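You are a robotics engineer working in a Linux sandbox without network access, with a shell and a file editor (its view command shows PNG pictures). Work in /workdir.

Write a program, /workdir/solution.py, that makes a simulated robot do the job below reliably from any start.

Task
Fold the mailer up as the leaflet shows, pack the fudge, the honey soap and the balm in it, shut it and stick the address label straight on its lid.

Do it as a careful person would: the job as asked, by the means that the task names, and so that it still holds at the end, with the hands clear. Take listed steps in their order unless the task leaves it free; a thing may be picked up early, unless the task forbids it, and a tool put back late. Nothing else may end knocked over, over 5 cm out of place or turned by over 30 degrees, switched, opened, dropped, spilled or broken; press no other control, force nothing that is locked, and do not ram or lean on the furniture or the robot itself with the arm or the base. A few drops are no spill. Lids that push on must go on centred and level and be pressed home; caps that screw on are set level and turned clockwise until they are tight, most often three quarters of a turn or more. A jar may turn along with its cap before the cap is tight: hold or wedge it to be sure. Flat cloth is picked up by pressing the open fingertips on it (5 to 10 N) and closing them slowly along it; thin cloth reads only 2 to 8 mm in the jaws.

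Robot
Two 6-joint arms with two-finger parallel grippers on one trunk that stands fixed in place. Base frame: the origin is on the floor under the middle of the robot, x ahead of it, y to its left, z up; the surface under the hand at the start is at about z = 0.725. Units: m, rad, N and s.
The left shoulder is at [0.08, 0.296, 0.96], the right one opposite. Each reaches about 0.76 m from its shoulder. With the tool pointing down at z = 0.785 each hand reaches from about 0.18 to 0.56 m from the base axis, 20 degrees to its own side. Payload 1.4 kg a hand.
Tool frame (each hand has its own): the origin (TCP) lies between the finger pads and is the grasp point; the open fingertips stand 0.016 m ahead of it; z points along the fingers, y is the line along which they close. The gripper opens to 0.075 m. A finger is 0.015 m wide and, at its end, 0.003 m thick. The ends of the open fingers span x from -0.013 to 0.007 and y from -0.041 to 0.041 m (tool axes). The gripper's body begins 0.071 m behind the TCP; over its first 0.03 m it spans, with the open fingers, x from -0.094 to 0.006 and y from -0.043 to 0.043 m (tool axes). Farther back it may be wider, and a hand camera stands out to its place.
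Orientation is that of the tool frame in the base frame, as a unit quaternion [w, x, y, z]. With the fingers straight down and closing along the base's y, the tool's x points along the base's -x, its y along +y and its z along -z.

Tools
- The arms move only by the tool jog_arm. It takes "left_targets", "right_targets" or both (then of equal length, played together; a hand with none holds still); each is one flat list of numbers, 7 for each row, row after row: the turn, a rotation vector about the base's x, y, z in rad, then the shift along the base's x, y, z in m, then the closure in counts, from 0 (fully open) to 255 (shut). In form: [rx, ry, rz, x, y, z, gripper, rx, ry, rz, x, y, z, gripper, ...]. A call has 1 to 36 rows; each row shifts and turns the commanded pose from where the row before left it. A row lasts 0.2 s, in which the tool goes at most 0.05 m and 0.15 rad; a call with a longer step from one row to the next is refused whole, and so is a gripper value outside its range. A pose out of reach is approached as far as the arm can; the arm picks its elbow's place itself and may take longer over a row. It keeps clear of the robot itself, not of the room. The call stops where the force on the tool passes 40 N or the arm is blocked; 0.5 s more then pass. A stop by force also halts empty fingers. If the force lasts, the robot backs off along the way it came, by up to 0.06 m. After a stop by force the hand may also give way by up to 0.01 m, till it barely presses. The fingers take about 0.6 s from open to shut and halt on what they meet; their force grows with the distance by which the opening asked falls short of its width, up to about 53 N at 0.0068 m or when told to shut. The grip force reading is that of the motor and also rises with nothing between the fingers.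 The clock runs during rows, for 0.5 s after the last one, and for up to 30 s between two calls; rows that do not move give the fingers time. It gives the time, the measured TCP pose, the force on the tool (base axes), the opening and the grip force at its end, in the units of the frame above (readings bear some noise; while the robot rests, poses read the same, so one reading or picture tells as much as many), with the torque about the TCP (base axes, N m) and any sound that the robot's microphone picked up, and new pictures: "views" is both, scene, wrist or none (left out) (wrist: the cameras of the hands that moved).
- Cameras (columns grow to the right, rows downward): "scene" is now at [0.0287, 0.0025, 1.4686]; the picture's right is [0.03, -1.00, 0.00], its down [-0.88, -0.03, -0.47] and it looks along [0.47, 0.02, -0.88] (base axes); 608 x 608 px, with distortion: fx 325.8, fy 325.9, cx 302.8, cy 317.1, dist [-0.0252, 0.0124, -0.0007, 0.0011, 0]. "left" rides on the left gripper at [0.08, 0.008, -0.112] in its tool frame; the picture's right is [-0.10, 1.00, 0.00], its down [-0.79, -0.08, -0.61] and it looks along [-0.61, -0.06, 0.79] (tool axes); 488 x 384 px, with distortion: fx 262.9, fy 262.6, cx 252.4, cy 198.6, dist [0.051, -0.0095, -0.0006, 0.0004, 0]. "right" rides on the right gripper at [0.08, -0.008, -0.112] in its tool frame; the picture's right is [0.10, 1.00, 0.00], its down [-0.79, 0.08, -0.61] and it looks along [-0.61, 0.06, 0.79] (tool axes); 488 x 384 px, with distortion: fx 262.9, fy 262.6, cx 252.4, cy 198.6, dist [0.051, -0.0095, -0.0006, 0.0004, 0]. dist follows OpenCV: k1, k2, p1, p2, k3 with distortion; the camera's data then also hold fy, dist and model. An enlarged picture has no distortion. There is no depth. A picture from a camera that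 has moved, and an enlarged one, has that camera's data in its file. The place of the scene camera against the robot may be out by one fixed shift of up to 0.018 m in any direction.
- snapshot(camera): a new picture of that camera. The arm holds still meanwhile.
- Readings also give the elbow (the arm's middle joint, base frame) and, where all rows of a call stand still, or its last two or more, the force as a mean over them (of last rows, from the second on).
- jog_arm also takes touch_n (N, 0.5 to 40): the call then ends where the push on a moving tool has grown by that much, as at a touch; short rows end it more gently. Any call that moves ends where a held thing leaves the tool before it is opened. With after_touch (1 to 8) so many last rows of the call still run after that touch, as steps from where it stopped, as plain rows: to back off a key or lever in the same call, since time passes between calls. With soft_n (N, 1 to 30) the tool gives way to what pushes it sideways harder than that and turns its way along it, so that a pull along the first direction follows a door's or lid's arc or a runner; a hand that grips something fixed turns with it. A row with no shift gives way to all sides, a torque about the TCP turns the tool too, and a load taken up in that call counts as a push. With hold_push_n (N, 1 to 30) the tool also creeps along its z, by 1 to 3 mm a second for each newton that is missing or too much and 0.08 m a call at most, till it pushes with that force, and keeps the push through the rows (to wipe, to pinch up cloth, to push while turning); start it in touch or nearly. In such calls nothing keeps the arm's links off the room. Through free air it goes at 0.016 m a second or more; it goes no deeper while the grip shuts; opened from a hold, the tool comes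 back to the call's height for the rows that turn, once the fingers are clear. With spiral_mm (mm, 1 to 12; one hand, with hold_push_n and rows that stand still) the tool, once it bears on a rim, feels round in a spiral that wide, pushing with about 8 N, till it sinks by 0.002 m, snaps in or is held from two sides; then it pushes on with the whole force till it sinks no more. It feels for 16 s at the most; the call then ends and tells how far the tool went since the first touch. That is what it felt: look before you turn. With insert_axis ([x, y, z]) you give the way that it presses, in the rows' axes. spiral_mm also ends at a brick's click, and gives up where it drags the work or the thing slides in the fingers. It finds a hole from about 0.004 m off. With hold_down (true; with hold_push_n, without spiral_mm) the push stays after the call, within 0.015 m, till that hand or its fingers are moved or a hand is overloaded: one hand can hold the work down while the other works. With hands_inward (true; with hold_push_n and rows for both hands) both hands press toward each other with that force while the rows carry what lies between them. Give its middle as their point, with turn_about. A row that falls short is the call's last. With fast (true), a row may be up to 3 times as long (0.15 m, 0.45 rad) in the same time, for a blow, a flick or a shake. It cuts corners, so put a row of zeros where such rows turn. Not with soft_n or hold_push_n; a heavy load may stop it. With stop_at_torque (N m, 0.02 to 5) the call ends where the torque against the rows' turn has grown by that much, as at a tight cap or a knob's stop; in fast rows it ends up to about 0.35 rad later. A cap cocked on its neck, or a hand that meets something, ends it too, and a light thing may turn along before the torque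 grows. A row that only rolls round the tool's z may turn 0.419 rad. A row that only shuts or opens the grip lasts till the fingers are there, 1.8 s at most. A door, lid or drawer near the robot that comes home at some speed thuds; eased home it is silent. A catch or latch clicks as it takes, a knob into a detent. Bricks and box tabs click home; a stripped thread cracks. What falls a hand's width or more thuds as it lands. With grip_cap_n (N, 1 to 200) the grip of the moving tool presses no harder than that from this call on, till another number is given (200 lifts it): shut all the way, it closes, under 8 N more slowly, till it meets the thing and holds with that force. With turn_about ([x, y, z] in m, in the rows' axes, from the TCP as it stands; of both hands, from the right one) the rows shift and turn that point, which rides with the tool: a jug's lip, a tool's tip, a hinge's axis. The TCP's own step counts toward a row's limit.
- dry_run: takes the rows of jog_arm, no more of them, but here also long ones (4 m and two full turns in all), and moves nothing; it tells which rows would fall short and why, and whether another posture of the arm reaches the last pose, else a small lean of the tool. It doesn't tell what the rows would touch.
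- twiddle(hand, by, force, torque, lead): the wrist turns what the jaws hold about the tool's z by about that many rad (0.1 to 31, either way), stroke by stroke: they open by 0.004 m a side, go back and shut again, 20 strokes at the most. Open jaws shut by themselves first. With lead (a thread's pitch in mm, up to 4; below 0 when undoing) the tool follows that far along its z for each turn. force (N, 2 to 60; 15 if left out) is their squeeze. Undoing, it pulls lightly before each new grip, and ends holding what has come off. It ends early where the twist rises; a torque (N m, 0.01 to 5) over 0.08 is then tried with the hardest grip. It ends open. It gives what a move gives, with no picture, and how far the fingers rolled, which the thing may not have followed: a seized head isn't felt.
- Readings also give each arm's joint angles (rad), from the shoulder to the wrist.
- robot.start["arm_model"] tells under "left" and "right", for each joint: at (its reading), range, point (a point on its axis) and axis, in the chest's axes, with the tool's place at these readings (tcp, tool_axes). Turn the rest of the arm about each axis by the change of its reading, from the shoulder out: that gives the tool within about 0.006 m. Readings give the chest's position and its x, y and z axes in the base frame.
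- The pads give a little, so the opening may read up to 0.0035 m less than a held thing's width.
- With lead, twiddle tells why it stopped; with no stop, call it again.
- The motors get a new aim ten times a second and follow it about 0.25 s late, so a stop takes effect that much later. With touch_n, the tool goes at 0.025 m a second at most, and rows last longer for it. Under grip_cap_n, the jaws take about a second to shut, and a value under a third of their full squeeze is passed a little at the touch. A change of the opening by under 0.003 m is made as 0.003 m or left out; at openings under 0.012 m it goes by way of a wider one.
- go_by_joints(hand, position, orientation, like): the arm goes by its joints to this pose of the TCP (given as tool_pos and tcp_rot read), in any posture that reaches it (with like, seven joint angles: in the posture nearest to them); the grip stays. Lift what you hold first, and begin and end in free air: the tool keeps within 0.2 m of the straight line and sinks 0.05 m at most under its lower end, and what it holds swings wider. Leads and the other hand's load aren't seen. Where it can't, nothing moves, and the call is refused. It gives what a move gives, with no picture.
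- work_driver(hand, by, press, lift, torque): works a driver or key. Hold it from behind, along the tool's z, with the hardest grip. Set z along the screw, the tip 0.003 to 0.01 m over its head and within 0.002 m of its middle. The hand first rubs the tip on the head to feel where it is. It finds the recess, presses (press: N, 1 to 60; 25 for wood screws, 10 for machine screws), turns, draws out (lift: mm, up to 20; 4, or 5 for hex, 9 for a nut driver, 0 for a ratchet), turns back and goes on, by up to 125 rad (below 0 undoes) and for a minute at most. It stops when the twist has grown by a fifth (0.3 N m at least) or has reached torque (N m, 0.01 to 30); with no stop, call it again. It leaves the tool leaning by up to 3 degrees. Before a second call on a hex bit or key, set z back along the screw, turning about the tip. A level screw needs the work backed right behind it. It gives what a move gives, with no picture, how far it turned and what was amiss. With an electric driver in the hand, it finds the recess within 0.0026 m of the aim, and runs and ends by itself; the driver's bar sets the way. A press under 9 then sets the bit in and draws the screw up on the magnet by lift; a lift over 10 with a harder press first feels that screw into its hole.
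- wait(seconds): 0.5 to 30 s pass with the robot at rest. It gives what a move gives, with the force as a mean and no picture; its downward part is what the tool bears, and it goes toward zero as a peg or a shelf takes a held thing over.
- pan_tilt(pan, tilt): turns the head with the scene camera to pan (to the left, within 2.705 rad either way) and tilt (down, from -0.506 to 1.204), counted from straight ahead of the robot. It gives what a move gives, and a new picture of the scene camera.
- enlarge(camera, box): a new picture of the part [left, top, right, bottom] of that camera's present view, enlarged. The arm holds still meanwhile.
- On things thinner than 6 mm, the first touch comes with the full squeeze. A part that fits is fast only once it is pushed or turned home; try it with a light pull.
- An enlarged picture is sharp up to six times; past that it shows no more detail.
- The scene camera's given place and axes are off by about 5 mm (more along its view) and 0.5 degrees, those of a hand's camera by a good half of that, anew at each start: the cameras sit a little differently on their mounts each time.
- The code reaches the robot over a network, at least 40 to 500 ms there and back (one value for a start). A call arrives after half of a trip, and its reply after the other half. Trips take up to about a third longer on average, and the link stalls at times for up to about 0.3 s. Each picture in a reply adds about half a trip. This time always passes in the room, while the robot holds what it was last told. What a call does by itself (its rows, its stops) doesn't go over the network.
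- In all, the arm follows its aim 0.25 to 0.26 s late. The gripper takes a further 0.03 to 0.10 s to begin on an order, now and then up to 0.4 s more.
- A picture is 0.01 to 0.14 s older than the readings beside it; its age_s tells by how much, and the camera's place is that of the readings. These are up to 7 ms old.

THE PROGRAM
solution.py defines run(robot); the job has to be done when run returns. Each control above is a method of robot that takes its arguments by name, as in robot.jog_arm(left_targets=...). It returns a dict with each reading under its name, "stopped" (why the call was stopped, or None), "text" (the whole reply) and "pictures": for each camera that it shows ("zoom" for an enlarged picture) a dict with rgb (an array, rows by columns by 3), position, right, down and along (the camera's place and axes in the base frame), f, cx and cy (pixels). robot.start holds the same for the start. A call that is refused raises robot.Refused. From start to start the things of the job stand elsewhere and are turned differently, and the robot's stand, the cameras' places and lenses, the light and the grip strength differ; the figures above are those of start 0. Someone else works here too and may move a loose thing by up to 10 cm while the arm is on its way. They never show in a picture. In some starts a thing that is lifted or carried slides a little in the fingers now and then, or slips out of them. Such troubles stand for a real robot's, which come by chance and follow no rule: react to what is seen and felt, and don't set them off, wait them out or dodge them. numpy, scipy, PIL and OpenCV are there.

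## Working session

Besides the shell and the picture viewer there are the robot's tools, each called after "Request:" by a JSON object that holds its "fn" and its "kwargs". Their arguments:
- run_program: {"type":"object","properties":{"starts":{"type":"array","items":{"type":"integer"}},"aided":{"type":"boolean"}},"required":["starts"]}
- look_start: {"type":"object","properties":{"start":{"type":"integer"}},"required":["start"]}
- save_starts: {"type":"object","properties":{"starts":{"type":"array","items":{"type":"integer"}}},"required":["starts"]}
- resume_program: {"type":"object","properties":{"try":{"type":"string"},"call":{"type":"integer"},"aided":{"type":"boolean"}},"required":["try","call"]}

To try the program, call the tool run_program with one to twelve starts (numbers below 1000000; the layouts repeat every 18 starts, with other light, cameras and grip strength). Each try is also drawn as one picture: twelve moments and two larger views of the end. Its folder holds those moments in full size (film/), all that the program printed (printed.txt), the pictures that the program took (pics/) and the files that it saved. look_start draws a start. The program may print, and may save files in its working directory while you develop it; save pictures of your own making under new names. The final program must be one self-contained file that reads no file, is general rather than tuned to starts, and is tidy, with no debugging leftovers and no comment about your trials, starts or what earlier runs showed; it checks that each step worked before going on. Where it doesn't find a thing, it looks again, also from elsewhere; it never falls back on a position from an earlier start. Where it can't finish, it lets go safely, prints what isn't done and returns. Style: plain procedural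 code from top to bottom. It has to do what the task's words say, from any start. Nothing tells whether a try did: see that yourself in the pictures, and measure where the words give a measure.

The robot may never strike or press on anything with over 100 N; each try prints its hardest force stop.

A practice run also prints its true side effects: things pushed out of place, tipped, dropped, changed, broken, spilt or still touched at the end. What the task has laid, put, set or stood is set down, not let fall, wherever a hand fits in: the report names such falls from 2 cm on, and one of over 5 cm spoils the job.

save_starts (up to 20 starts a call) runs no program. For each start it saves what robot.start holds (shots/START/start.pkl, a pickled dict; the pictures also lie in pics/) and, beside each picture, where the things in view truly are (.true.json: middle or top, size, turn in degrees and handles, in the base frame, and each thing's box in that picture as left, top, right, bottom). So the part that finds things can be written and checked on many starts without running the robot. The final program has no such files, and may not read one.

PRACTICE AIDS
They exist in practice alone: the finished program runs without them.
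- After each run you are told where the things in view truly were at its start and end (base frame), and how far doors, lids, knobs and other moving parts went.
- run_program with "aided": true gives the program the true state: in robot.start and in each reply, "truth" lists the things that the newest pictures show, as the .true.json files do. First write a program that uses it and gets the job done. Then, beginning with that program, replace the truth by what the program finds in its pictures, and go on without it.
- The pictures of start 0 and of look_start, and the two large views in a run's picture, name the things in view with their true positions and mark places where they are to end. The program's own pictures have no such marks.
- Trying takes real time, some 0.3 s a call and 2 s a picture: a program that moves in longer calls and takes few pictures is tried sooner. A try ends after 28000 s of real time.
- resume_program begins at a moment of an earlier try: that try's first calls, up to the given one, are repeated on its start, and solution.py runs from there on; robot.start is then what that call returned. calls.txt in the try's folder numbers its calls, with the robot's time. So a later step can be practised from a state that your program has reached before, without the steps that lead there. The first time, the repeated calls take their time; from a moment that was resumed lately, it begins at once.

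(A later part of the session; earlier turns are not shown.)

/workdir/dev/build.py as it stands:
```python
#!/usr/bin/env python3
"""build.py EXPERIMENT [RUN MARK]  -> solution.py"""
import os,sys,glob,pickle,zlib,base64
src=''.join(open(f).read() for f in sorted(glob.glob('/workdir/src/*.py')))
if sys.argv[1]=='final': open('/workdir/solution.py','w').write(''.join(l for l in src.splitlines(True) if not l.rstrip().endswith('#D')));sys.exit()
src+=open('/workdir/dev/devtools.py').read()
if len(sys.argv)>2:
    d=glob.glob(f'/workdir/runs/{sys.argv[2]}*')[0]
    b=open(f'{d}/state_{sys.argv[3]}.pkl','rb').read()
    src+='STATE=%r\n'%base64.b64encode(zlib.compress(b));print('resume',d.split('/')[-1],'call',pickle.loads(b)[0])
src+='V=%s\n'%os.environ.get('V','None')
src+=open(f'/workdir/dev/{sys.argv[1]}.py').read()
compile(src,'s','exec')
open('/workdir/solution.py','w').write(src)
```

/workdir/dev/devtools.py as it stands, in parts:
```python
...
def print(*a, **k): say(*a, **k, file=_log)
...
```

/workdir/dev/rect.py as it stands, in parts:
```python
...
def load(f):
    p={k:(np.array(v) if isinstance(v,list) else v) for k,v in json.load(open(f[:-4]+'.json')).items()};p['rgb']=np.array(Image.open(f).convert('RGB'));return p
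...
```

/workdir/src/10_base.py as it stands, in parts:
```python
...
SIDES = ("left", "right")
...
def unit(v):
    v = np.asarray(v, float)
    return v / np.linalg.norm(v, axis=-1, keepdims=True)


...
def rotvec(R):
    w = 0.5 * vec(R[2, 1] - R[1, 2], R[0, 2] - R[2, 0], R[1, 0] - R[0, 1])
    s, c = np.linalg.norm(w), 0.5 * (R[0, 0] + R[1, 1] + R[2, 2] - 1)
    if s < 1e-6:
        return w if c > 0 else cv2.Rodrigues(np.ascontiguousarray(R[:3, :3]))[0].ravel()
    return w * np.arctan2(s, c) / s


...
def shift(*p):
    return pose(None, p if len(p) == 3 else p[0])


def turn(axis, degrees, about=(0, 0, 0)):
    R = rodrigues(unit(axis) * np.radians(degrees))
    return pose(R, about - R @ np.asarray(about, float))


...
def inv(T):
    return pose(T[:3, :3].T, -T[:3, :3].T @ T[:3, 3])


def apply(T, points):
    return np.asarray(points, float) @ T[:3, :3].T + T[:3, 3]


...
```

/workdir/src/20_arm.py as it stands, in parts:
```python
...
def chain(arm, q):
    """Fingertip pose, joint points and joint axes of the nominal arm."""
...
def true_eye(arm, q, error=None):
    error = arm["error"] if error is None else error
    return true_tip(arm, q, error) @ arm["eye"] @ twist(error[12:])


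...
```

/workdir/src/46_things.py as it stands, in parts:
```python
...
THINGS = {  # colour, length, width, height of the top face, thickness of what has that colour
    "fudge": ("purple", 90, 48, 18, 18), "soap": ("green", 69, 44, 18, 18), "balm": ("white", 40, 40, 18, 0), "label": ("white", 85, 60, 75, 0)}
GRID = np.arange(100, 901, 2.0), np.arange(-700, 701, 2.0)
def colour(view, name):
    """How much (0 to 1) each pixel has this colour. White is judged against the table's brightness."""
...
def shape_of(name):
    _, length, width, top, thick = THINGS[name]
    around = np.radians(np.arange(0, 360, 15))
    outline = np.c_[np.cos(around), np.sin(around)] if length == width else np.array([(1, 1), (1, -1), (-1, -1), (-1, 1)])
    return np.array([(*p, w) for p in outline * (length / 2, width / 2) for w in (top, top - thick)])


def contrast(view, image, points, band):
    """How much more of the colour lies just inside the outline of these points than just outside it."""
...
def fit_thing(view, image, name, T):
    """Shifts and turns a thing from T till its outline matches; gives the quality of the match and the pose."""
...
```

View /workdir/pics/m2.png

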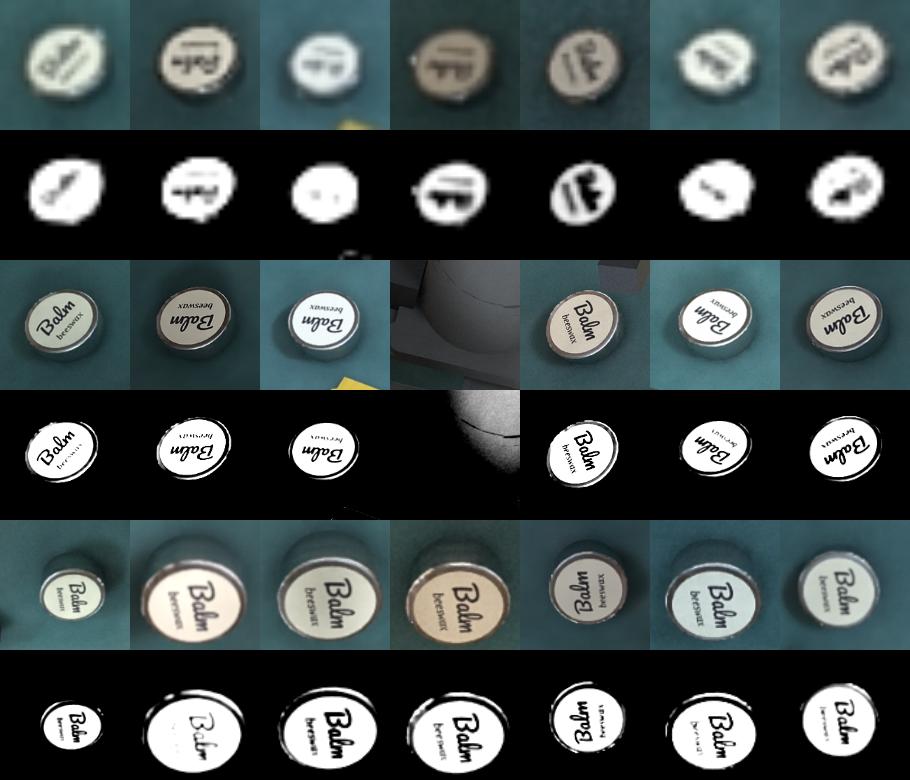

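```bash
cd /workdir; python - <<'E'
exec(open('dev/off.py').read())
O=[pickle.load(open(f,'rb')) for f in sorted(glob.glob('runs/094*/survey.pkl'))]
for o in O:
    for v in o.values():
        if isinstance(v,dict) and 'rgb' in v: v['rgb']=v['rgb'].astype(np.float32)
for d in (40,41,42,43,44,45):
    THINGS['balm']=("white",d,d,18,0)
    print(d,[round(float(fit_thing(o[k],colour(o[k],'white'),'balm',shift(0,0,-9)@o['balm'])[0]),2) for k in('balm zoom','balm wrist','overview') for o in O])
for l,w in ((68,43),(69,44),(70,45),(71,46)):
    THINGS['soap']=("green",l,w,18,18)
    print(l,[round(float(fit_thing(o[k],colour(o[k],'green'),'soap',shift(0,0,-9)@o['honey soap'])[0]),2) for k in('honey soap zoom','honey soap wrist') for o in O])
for l,w in ((88,46),(89,47),(90,48),(91,49)):
    THINGS['fudge']=("purple",l,w,18,18)
    print(l,[round(float(fit_thing(o[k],colour(o[k],'purple'),'fudge',shift(0,0,-9)@o['fudge'])[0]),2) for k in('fudge zoom','fudge wrist') for o in O])
E
```

```text
40 [0.4, 0.44, 0.43, 0.0, 0.37, 0.48, 0.44, 0.4, 0.39, 0.47, 0.43, 0.37, 0.46, 0.39, 0.73, 0.79, 0.65, 0.74, 0.75, 0.63, 0.81]
41 [0.48, 0.55, 0.6, 0.0, 0.4, 0.67, 0.6, 0.49, 0.43, 0.61, 0.51, 0.55, 0.46, 0.44, 0.79, 0.85, 0.72, 0.78, 0.77, 0.69, 0.86]
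42 [0.69, 0.75, 0.88, 0.0, 0.54, 0.92, 0.85, 0.66, 0.59, 0.78, 0.69, 0.72, 0.71, 0.57, 0.84, 0.89, 0.78, 0.79, 0.76, 0.75, 0.89]
43 [0.78, 0.79, 0.94, 0.0, 0.65, 0.95, 0.82, 0.84, 0.78, 0.91, 0.86, 0.8, 0.88, 0.72, 0.85, 0.89, 0.84, 0.78, 0.71, 0.8, 0.89]
44 [0.68, 0.68, 0.66, 0.0, 0.63, 0.69, 0.59, 0.92, 0.89, 0.83, 0.88, 0.71, 0.91, 0.72, 0.85, 0.86, 0.87, 0.74, 0.64, 0.83, 0.86]
45 [0.54, 0.6, 0.46, 0.0, 0.53, 0.44, 0.5, 0.81, 0.8, 0.68, 0.73, 0.59, 0.78, 0.61, 0.83, 0.81, 0.88, 0.69, 0.56, 0.85, 0.82]
68 [0.81, 0.9, 0.58, 0.92, 0.86, 0.93, 0.58, 0.48, 0.67, 0.7, 0.75, 0.7, 0.67, 0.74]
69 [0.56, 0.76, 0.6, 0.85, 0.64, 0.72, 0.39, 0.51, 0.83, 0.67, 0.71, 0.7, 0.65, 0.7]
70 [0.38, 0.55, 0.56, 0.59, 0.47, 0.5, 0.44, 0.49, 0.85, 0.62, 0.7, 0.62, 0.53, 0.63]
71 [0.43, 0.45, 0.45, 0.39, 0.44, 0.4, 0.3, 0.23, 0.7, 0.51, 0.65, 0.5, 0.42, 0.52]
88 [0.94, 0.81, 0.92, 0.78, 0.87, 0.95, 0.78, 0.65, 0.46, 0.56, 0.45, 0.51, 0.51, 0.7]
89 [0.89, 0.97, 0.9, 0.98, 0.98, 0.93, 0.93, 0.84, 0.51, 0.75, 0.41, 0.64, 0.64, 0.88]
90 [0.64, 0.79, 0.69, 0.82, 0.8, 0.71, 0.87, 0.9, 0.62, 0.82, 0.41, 0.8, 0.84, 0.91]
91 [0.49, 0.5, 0.48, 0.54, 0.56, 0.5, 0.64, 0.78, 0.79, 0.67, 0.47, 0.74, 0.91, 0.74]
```

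```bash
cd /workdir; python - <<'E'
s=open('src/46_things.py').read()
s=s.replace('"fudge": ("purple", 90, 48, 18, 18), "soap": ("green", 69, 44, 18, 18), "balm": ("white", 40, 40, 18, 0)','"fudge": ("purple", 89, 47, 18, 18), "soap": ("green", 68, 43, 18, 18), "balm": ("white", 43, 43, 18, 0)')
open('src/46_things.py','w').write(s)
E
python - <<'E'
exec(open('dev/off.py').read())
from scipy.optimize import minimize
O=[pickle.load(open(f,'rb')) for f in sorted(glob.glob('runs/094*/survey.pkl'))]
for o in O:
    for v in o.values():
        if isinstance(v,dict) and 'rgb' in v: v['rgb']=v['rgb'].astype(np.float32)
for n,k,z in(('balm','balm',9),('label','address label',75)):
  for o in O:
    v=o[k+' wrist'];P=shift(0,0,-z)@o[k]@turn(Z,90*(n=='label'));g=v['rgb'][...,0]/100
    T=fit_thing(v,colour(v,'white'),n,P)[1];sh=shape_of(n)*((42.7/43,42.7/43,1) if n=='balm' else 1)
    f=lambda x:-contrast(v,g,apply(T@shift(*x[:3])@turn(Z,x[3]),sh),1.2)
    r=minimize(f,np.zeros(4),method='Nelder-Mead',options=dict(initial_simplex=np.vstack([np.zeros(4),2*np.eye(4)])))
    c=v['pose'][:3,3];fw=unit((P[:3,3]-c)*(1,1,0))
    print(n,'fixed z: fwd %.1f'%((T-P)[:3,3]@fw),'free: fwd %.1f dz %.1f'%((T@shift(*r.x[:3])-P)[:3,3]@fw,r.x[2]),round(-r.fun/-f(np.zeros(4)),2))
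E
```

```text
balm fixed z: fwd 4.4 free: fwd 1.5 dz 3.0 1.18
balm fixed z: fwd 5.0 free: fwd 3.2 dz 2.0 1.08
balm fixed z: fwd 3.6 free: fwd 3.2 dz 0.2 1.02
balm fixed z: fwd 5.7 free: fwd 4.1 dz 1.7 1.07
balm fixed z: fwd -0.7 free: fwd 0.1 dz -1.2 1.04
balm fixed z: fwd 5.2 free: fwd 4.6 dz 0.6 1.02
balm fixed z: fwd 1.0 free: fwd 1.4 dz -0.5 1.03
label fixed z: fwd 3.5 free: fwd 1.4 dz 3.3 1.3
label fixed z: fwd 2.4 free: fwd 0.8 dz 2.7 1.33
label fixed z: fwd 1.0 free: fwd -0.2 dz 1.9 1.15
label fixed z: fwd 3.1 free: fwd 1.1 dz 2.8 1.29
label fixed z: fwd 6.5 free: fwd 3.6 dz 5.3 2.23
label fixed z: fwd 3.5 free: fwd 1.6 dz 3.4 1.42
label fixed z: fwd 1.9 free: fwd 0.8 dz 1.0 1.11
```

```bash
cd /workdir; cat > dev/o31.py <<'E'
exec(open('dev/off.py').read())
O=[pickle.load(open(f,'rb')) for f in sorted(glob.glob('runs/094*/survey.pkl'))]
def torque(arm,q):
    T,p,ax=chain(arm,q)
    M=[(apply(T,(-35,0,-110)),1.0,6),(p[4],0.4,4),((p[2]+p[3])/2,1.0,3),((p[1]+p[2])/2,1.2,2)]
    return np.array([sum(ax[i]@np.cross((c-p[i])/1e3,(0,0,-9.8*m)) for c,m,n in M if i<n) for i in range(6)])
spread = np.r_[[0.04] * 6, [0.012] * 3, 25, 25, 6, [0.005] * 3, 2.5,2.5,4]
slack = np.diag([0.002] * 3 + [0.6] * 3) ** 2
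A=[];R=[];G=[]
for o in O:
  for side in SIDES:
    arm=o['S'][side];V=arm['views']
    W=[np.linalg.inv(np.linalg.cholesky(2*np.linalg.inv(H)+slack)) for _,_,H in V];tq=[torque(arm,q) for q,_,_ in V]
    def res(x):
        out=[]
        for (q,T,_),w,t in zip(V,W,tq):
            D=inv(T)@true_eye(arm,q+np.r_[0,x[18:23]*t[1:]]+np.r_[0,0,0,x[23:26]*np.tanh(t[3:]/0.1)],x[:18]);r=w@np.r_[rotvec(D),D[:3,3]]
            out.append(r)
        return np.array(out)
    x=np.r_[arm['error'],np.zeros(8)];tr=1/np.sqrt(1+(np.linalg.norm(res(x),axis=1,keepdims=True)/5)**4)
    f=lambda x:np.r_[(tr*res(x)).ravel(),x[:18]/spread]
    r=f(x);J=np.stack([(f(x+1e-5*d)-r)/1e-5 for d in np.eye(26)],1)
    P=np.eye(len(r))-J[:,:18]@np.linalg.pinv(J[:,:18]);G.append(P@J[:,18:]);R.append(P@r)
print('torque range',np.min(tq,0),np.max(tq,0))
np.set_printoptions(precision=2)
G=np.vstack(G);R=np.concatenate(R)
for cols in([0,1,2,3,4],[0,1,2,3,4,5,6,7],[0,1,2],[2,3]):
    g=G[:,cols];k=np.linalg.lstsq(g,-R,rcond=None)[0]
    print(cols,'chi2 %.0f -> %.0f'%(R@R,((R+g@k)**2).sum()),1e3*k,'+-',1e3*np.sqrt(np.diag(np.linalg.inv(g.T@g))))
E
python dev/o31.py
```

```text
torque range [ 0.   5.   4.   0.1 -0.4 -0.1] [ 0.  10.7  5.   1.   0.4  0.1]
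[0, 1, 2, 3, 4] chi2 553 -> 461 [ 0.91 -0.53 10.27  8.7  -2.99] +- [0.23 0.67 1.43 2.67 9.03]
[0, 1, 2, 3, 4, 5, 6, 7] chi2 553 -> 440 [  0.63  -0.59   6.97   6.96 387.52   2.36   0.58 -42.19] +- [  0.24   0.68   1.67   3.37 260.59   0.55   0.77  28.42]
[0, 1, 2] chi2 553 -> 473 [ 0.74 -1.15  9.65] +- [0.23 0.64 1.42]
[2, 3] chi2 553 -> 479 [6.03 5.32] +- [0.71 2.28]
```

```bash
cd /workdir; grep -h "stop\]" runs/0[789]*/printed.txt | sed -E 's/\[stop\] [0-9]+//; s/[0-9]+/N/g' | cut -c1-170 | sort | uniq -c | sort -rn | head; grep -l "left the" runs/0[6-9]*/printed.txt; grep -h -B2 -A1 "left the" runs/0[78]*/printed.txt | cut -c1-150 | head -30; grep -h "^6[0-9][0-9] [a-l] " runs/090*/printed.txt | cut -c1-200 | tail -12; python - <<'E'
import json,glob
f=sorted(glob.glob('/workdir/runs/090*/pics/*.true.json'))
print(len(f))
if f:
    t=json.load(open(f[-2]));t=t if isinstance(t,list) else t['things']
    print([x for x in t if 'label' in x['name']])
E
```

```text
      5     stopped in row N (right hand): the force on the tool passed its limit at N N (the readings are from after the stop); the commanded pose is now the me
      4     stopped in row N (right hand): the held thing left the tool; the commanded pose is now the measured one
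      3     stopped in row N (left hand): the force on the tool passed its limit at N N (the readings are from after the stop); the commanded pose is now the mea
      1     stopped in row N (right hand): the force on the tool passed its limit at N N (the readings are from after the stop); the commanded pose is now the m
      1     stopped (right hand): the force on the tool passed its limit at N N (the readings are from after the stop); the commanded pose is now the measured on
runs/077_start0/printed.txt
runs/084_start0/printed.txt
runs/085_start0/printed.txt
   (91, 77, 86) R [ 36.7 -80.2  26.7] aim[ 28.9 -89.9  17.7] F[-5.2 -2.1  9.2] T 373  box[408, 16, 726],-89,0 B=88 F=90 Li=92 Lo=90 Lt=88 Rbe=90 Rfe=9
   (90, 72, 102) R [ 35.5 -81.6  27.2] aim[ 23.3 -97.6  13.2] F[-3.2 -3.8  9.9] T 375  box[409, 16, 726],-88,0 B=88 F=90 Li=92 Lo=90 Lt=88 Rbe=91 Rfe=
   [stop] 379 stopped in row 8 (right hand): the held thing left the tool; the commanded pose is now the measured one
   ('squeezed', 10, 10.1) R [ 36.  -85.9  25.5] aim[ 36.1 -85.7  26. ] F[-0.1 -0.1 -0.6] T 383  box[412, 18, 727],-90,0 B=88 F=90 Li=92 L=-24 Rbe=90 R
--
   (53, 100, 45, 37) R [-34.3  -8.2  96.6] aim[-53.1 -16.5  89.6] F[5.2 1.3 2.2] T 547  box[349, -23, 726],-97,0 F=90 Lfe=90 Li=94 Lw=92 Lo=90 Lt=85 L
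55.5
   [stop] 548 stopped in row 3 (right hand): the held thing left the tool; the commanded pose is now the measured one
   (54, 114, 45, 36) R [-26.5  -9.3  97.8] aim[-26.5  -9.3  97.8] F[-0.6 -1.3  1.3] T 549  box[352, -22, 726],-95,0 F=90 Lfe=90 Li=94 Lw=92 Lo=90 Lt=8
--
   (40, -6) R [-23.   -7.4 132.5] aim[-40.5  -7.8 128. ] F[-0.5 -4.2  9. ] T 541  box[359, -21, 726],-92,0 B=91 F=90 Li=94 Lw=92 Lo=90 Lt=85 L=28 Rw=8
   (48, -12) R [-23.4  -8.3 131.1] aim[-54.7  -8.2 123.2] F[ 0.1 -8.1 22.5] T 543  box[359, -21, 726],-92,0 B=91 F=90 Li=94 Lw=92 Lo=90 Lt=85 L=25 Rw=
   [stop] 544 stopped in row 2 (right hand): the held thing left the tool; the commanded pose is now the measured one
   (48, -10, 62.0) R [-44.3  -5.3 117.2] aim[-44.3  -5.3 117.2] F[-0.4 -1.1  2.7] T 545  box[333, -20, 726],-105,0 B=91 F=90 Li=94 Lw=92 Lo=90 Lt=85 L
--
MARK pressed call 571 t 784.1
   held R [-23.8  -0.4  68.2] aim[-114.4  -43.1   38.9] F[ 3.2 -6.4 26.4] T 573  box[346, -11, 742],-98,17 B=91 F=90 Lw=92 Lt=85 L=77 Ri=88 Rw=89 Ro=9
   [stop] 574 stopped in row 12 (right hand): the held thing left the tool; the commanded pose is now the measured one
   free R [-13.9   4.1 141.7] aim[-10.6   6.4 146.3] F[-0.8 -0.1 -2.7] T 576  box[371, -9, 726],-90,0 F=90 Li=95 Lw=92 Lo=90 Lt=85 L=50 Ri=88 Rw=89 Rt
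602 f [371.4 -39.9 822.1] [0.6 0.  1.1] 0.4 [[0.381, -0.044, 0.809], -99.0, 24, [0.791, 0.828]]
605 g [367.4 -39.3 803.6] [0.  2.9 3.1] 0.4 [[0.378, -0.044, 0.8], -99.0, 1, [0.791, 0.81]]
611 h [366.8 -39.  802.3] [-1.3 -3.   4. ] 0.4 [[0.377, -0.043, 0.8], -100.0, 0, [0.791, 0.808]]
614 i [368.8 -38.5 805.6] [-0.3 -1.1  1.8] 8.6 [[0.379, -0.044, 0.799], -100.0, 2, [0.788, 0.81]]
617 j [343.5 -34.6 801. ] [ 0.9  2.5 -1.5] 8.6 [[0.374, -0.043, 0.789], -100.0, 2, [0.788, 0.791]]
622 k [ 299.8 -480.9  979.8] [ 1.8 -1.3 -0.7] 8.6 [[0.374, -0.043, 0.789], -100.0, 2, [0.788, 0.791]]
627 l [ 299.7 -481.1  979.8] [0.1 1.4 0.4] 8.6 [[0.374, -0.043, 0.79], -100.0, 2, [0.789, 0.791]]
0
```

```bash
cd /workdir && wc -l src/*.py dev/devtools.py dev/build.py && cat src/10_base.py src/20_arm.py
```

```text
  122 src/10_base.py
  174 src/20_arm.py
   70 src/30_cam.py
   40 src/35_model.py
  114 src/40_blank.py
   74 src/45_track.py
   88 src/46_things.py
  115 src/48_route.py
   55 src/50_start.py
  152 src/60_handling.py
  236 src/70_fold.py
   69 src/75_lid.py
   41 src/78_pack.py
   49 src/80_shut.py
   45 src/90_label.py
   83 dev/devtools.py
   14 dev/build.py
 1541 total
"""Fold a roll-end mailer, pack it, shut it and label it.

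Poses are 4x4 matrices. Lengths are in millimetres and angles in degrees, except at the robot's interface.
The mailer's frame lies under the middle of its floor: u towards the lid, v to the left, w up.
"""
import itertools
import re

import cv2
import numpy as np
from scipy.ndimage import map_coordinates
from scipy.spatial import cKDTree

SIDES = ("left", "right")
SIGN = {"left": 1, "right": -1}
OTHER = {"left": "right", "right": "left"}
TABLE = 725.0
TIP = 16.0
OPEN = 75.0
JOINTS = [0, 1, 3, 4, 5, 6]
STIFFNESS = np.array([500, 500, 350, 18, 13, 11.0])
X, Y, Z = np.eye(3)
S = {}


class Failed(Exception):
    """A step did not work and cannot be made good."""


# ---------------------------------------------------------------- geometry

def vec(*a):
    return np.array(a, float)


def unit(v):
    v = np.asarray(v, float)
    return v / np.linalg.norm(v, axis=-1, keepdims=True)


def rodrigues(w):
    return cv2.Rodrigues(np.asarray(w, float))[0]


def rotvec(R):
    w = 0.5 * vec(R[2, 1] - R[1, 2], R[0, 2] - R[2, 0], R[1, 0] - R[0, 1])
    s, c = np.linalg.norm(w), 0.5 * (R[0, 0] + R[1, 1] + R[2, 2] - 1)
    if s < 1e-6:
        return w if c > 0 else cv2.Rodrigues(np.ascontiguousarray(R[:3, :3]))[0].ravel()
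    return w * np.arctan2(s, c) / s


def pose(R=None, p=(0, 0, 0)):
    T = np.eye(4)
    if R is not None:
        T[:3, :3] = R[:3, :3]
    T[:3, 3] = p
    return T


def shift(*p):
    return pose(None, p if len(p) == 3 else p[0])


def turn(axis, degrees, about=(0, 0, 0)):
    R = rodrigues(unit(axis) * np.radians(degrees))
    return pose(R, about - R @ np.asarray(about, float))


def twist(x):
    return pose(rodrigues(x[:3]), x[3:6])


def inv(T):
    return pose(T[:3, :3].T, -T[:3, :3].T @ T[:3, 3])


def apply(T, points):
    return np.asarray(points, float) @ T[:3, :3].T + T[:3, 3]


def squared_up(R):
    u, _, vt = np.linalg.svd(np.asarray(R, float))
    return u @ vt


def blend(A, B, s):
    R = rodrigues(s * rotvec(B[:3, :3] @ A[:3, :3].T)) @ A[:3, :3]
    return pose(R, A[:3, 3] + s * (B[:3, 3] - A[:3, 3]))


def gap(A, B):
    """Distance (mm) and angle (degrees) between two poses."""
    return np.linalg.norm(A[:3, 3] - B[:3, 3]), np.degrees(np.linalg.norm(rotvec(A[:3, :3] @ B[:3, :3].T)))


def heading(T):
    return np.degrees(np.arctan2(T[1, 0], T[0, 0]))


def wrap(degrees, period=360.0):
    return (degrees + period / 2) % period - period / 2


def hand(p, yaw=0.0, pitch=0.0, roll=0.0):
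    """Pose of the fingertips at p. With no angles they point down and the hand's camera is on the -x side.

    yaw turns the hand about the vertical, pitch swings the tips away from the camera's side,
    roll swings them to the hand's left.
    """
    down = pose(np.diag([-1.0, 1.0, -1.0]))
    return shift(p) @ turn(Z, yaw) @ turn(Y, -pitch) @ turn(X, roll) @ down


def gauss_newton(residuals, x, steps, rounds=6):
    """Least squares with numeric derivatives; returns the solution and its normal matrix."""
    x = np.array(x, float)
    for _ in range(rounds):
        r = residuals(x)
        J = np.stack([(residuals(x + d) - r) / s for d, s in zip(np.diag(steps), steps)], 1)
        x -= np.linalg.solve(J.T @ J, J.T @ r)
    return x, J.T @ J


# ---------------------------------------------------------------- arms

def read_arm(start, side):
    """Kinematic model of an arm. Its tool point is the middle of the fingertips."""
    m = start["arm_model"][side]
    chest = 1e3 * np.array(start["chest position"])
    tcp = pose(squared_up(np.array(m["tool_axes"]).T), 1e3 * np.array(m["tcp"]) + chest)
    arm = {"at": np.array(m["at"])[JOINTS], "range": np.array(m["range"])[JOINTS],
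           "point": 1e3 * np.array(m["point"])[JOINTS] + chest, "axis": unit(np.array(m["axis"])[JOINTS]),
           "tip": tcp @ shift(0, 0, TIP), "error": np.zeros(18), "views": [], "width": OPEN, "lost": False, "load": []}
    arm["eye"] = inv(arm["tip"]) @ given_camera(start["pictures"][side])
    arm["aim"] = np.array(start[side + "_joint angles"])[JOINTS]
    arm["sent"] = read_tcp(start, side)
    return arm


def read_tcp(reply, side):
    w, *v = reply[side + "_tcp_rot"]
    n = np.linalg.norm(v)
    return pose(rodrigues(np.array(v) / n * 2 * np.arctan2(n, w)), 1e3 * np.array(reply[side + "_tool_pos"]))


def chain(arm, q):
    """Fingertip pose, joint points and joint axes of the nominal arm."""
    R, t, points, axes = np.eye(3), np.zeros(3), [], []
    for point, axis, angle in zip(arm["point"], arm["axis"], q - arm["at"]):
        points.append(R @ point + t)
        axes.append(R @ axis)
        R = R @ rodrigues(axis * angle)
        t = points[-1] - R @ point
    return pose(R, t) @ arm["tip"], np.array(points), np.array(axes)


def mount(arm, error):
    return shift(arm["point"][0]) @ twist(error[6:12]) @ shift(-arm["point"][0])


def true_tip(arm, q, error=None):
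    error = arm["error"] if error is None else error
    return mount(arm, error) @ chain(arm, q + error[:6])[0]


def true_eye(arm, q, error=None):
    error = arm["error"] if error is None else error
    return true_tip(arm, q, error) @ arm["eye"] @ twist(error[12:])


def solve(arm, T, q=None):
    """Joint readings that truly bring the fingertips to T, and how far (mm) they fall short."""
    offset = arm["error"][:6]
    goal = inv(mount(arm, arm["error"])) @ T
    q = np.array(arm["aim"] if q is None else q)
    low, high = arm["range"].T + [[0.02], [-0.02]]
    for _ in range(40):
        now, points, axes = chain(arm, q + offset)
        e = np.r_[goal[:3, 3] - now[:3, 3], 150 * rotvec(goal[:3, :3] @ now[:3, :3].T)]
        if np.linalg.norm(e) < 0.02:
            break
        J = np.vstack([np.cross(axes, now[:3, 3] - points).T, 150 * axes.T])
        step = J.T @ np.linalg.solve(J @ J.T + 25 * np.eye(6), e)
        q = np.clip(q + step * min(1, 0.4 / np.abs(step).max()), low, high)
    return q, np.linalg.norm(e)


def joints(side):
    return np.array(S["reply"][side + "_joint angles"])[JOINTS]


def tip(side):
    """Where the fingertips truly are."""
    return true_tip(S[side], joints(side))


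def aim(side):
    """Where the fingertips were last told to be."""
    return true_tip(S[side], S[side]["aim"])


def opening(side):
    return 1e3 * S["reply"][side + "_gripper_width"]


def force(side):
    return np.array(S["reply"][side + "_contact_force"])


def posture(side, T):
    """Joint readings for a pose, in the arm's usual posture; None where it is out of reach."""
    q, short = solve(S[side], T, S[side]["at"])
    return q if short < 0.5 else None


def waypoints(side, path, speed):
    """Cuts a path into rows of (joint readings, opening).

    Its items are poses (reached in a straight line), joint readings, openings, or pairs of a place and an opening.
    """
    arm = S[side]
    T, width, q, rows = aim(side), arm["width"], arm["aim"], []
    for item in path:
        place, goal_width = item if isinstance(item, tuple) else (T, item) if np.isscalar(item) else (item, width)
        by_joints, start = place.ndim == 1, q
        goal = true_tip(arm, place) if by_joints else place
        far, angle = gap(T, goal)
        if by_joints:
            passed = [true_tip(arm, start + s * (place - start)) for s in np.linspace(0, 1, 9)]
            far, angle = 8 * np.max([gap(A, B) for A, B in zip(passed, passed[1:])], 0)
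        count = max(1, int(np.ceil(max(far / (0.2 * speed), angle / min(8.0, 0.2 * speed), abs(goal_width - width) / 25) - 1e-3)))
        for s in np.arange(1, count + 1) / count:
            q, short = (start + s * (place - start), 0) if by_joints else solve(arm, blend(T, goal, s), q)
            if short > 8:
                raise Failed(f"the {side} hand cannot reach {np.round(goal[:3, 3])}")
            rows.append((q, width + (goal_width - width) * s))
        T, width = goal, goal_width
    return rows


def move(paths, speed=150.0, settle=0, views=None, **options):
    """Plays a path for one hand or both ({side: path}); the shorter one is stretched to end with the other."""
    plans = {side: waypoints(side, path, speed) for side, path in paths.items()}
    count = max(len(rows) for rows in plans.values())
    for side, rows in plans.items():
        knots = np.array([np.r_[S[side]["aim"], S[side]["width"]]] + [np.r_[q, width] for q, width in rows])
        at = np.r_[np.arange(1, count + 1) * len(rows) / count, [len(rows)] * settle]
        plans[side] = np.stack([np.interp(at, np.arange(len(knots)), column) for column in knots.T], 1)
    total = count + settle
    size = int(np.ceil(total / np.ceil(total / 36)))
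    for first in range(0, total, size):
        call, sent = dict(options), {}
        for side, rows in plans.items():
            call[side + "_targets"], sent[side] = targets(side, rows[first:first + size])
        if views and first + size >= total:
            call["views"] = views
        S["reply"] = S["robot"].jog_arm(**call)
        if S["reply"]["stopped"] or any("out of reach" in key for key in S["reply"]):
            for side in SIDES:
                if side in plans or S["reply"]["stopped"]:
                    take_stock(side, sent.get(side))
            break
    return S["reply"]


def targets(side, rows):
    """The robot's relative rows for these joint readings and openings, and the commanded poses they pass."""
    arm, flat = S[side], []
    sent = [arm["sent"]]
    for row in rows:
        T = chain(arm, row[:6])[0] @ shift(0, 0, -TIP)
        w, d = rotvec(T[:3, :3] @ arm["sent"][:3, :3].T), (T[:3, 3] - arm["sent"][:3, 3]) / 1e3
        w, d = w * min(1, 0.149 / (np.linalg.norm(w) + 1e-9)), d * min(1, 0.0498 / (np.linalg.norm(d) + 1e-9))
        arm["sent"] = pose(rodrigues(w) @ arm["sent"][:3, :3], arm["sent"][:3, 3] + 1e3 * d)
        arm["aim"], arm["width"] = row[:6], row[6]
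        flat += [*map(float, w), *map(float, d), float(np.clip(255 * (1 - row[6] / OPEN), 0, 255))]
        sent.append(arm["sent"])
    return flat, sent


def take_stock(side, sent):
    """After a stop the robot's command lies on the last row's line, as far along as the hand got, or at the hand."""
    arm, why = S[side], S["reply"]["stopped"] or ""
    T = chain(arm, joints(side))[0] @ shift(0, 0, -TIP)
    row = re.search(r"row (\d+)", why)
    if sent and row and "row's line" in why:
        A, B = sent[int(row[1]) - 1:][:2]
        d = B[:3, 3] - A[:3, 3]
        T = blend(A, B, (T[:3, 3] - A[:3, 3]) @ d / (d @ d) if d @ d > 0.01 else 0)
    arm["sent"], arm["lost"] = T, True
    arm["aim"] = solve(dict(arm, error=np.zeros(18)), T @ shift(0, 0, TIP), joints(side))[0]


def go(side, *path, **options):
    return move({side: path}, **options)
```

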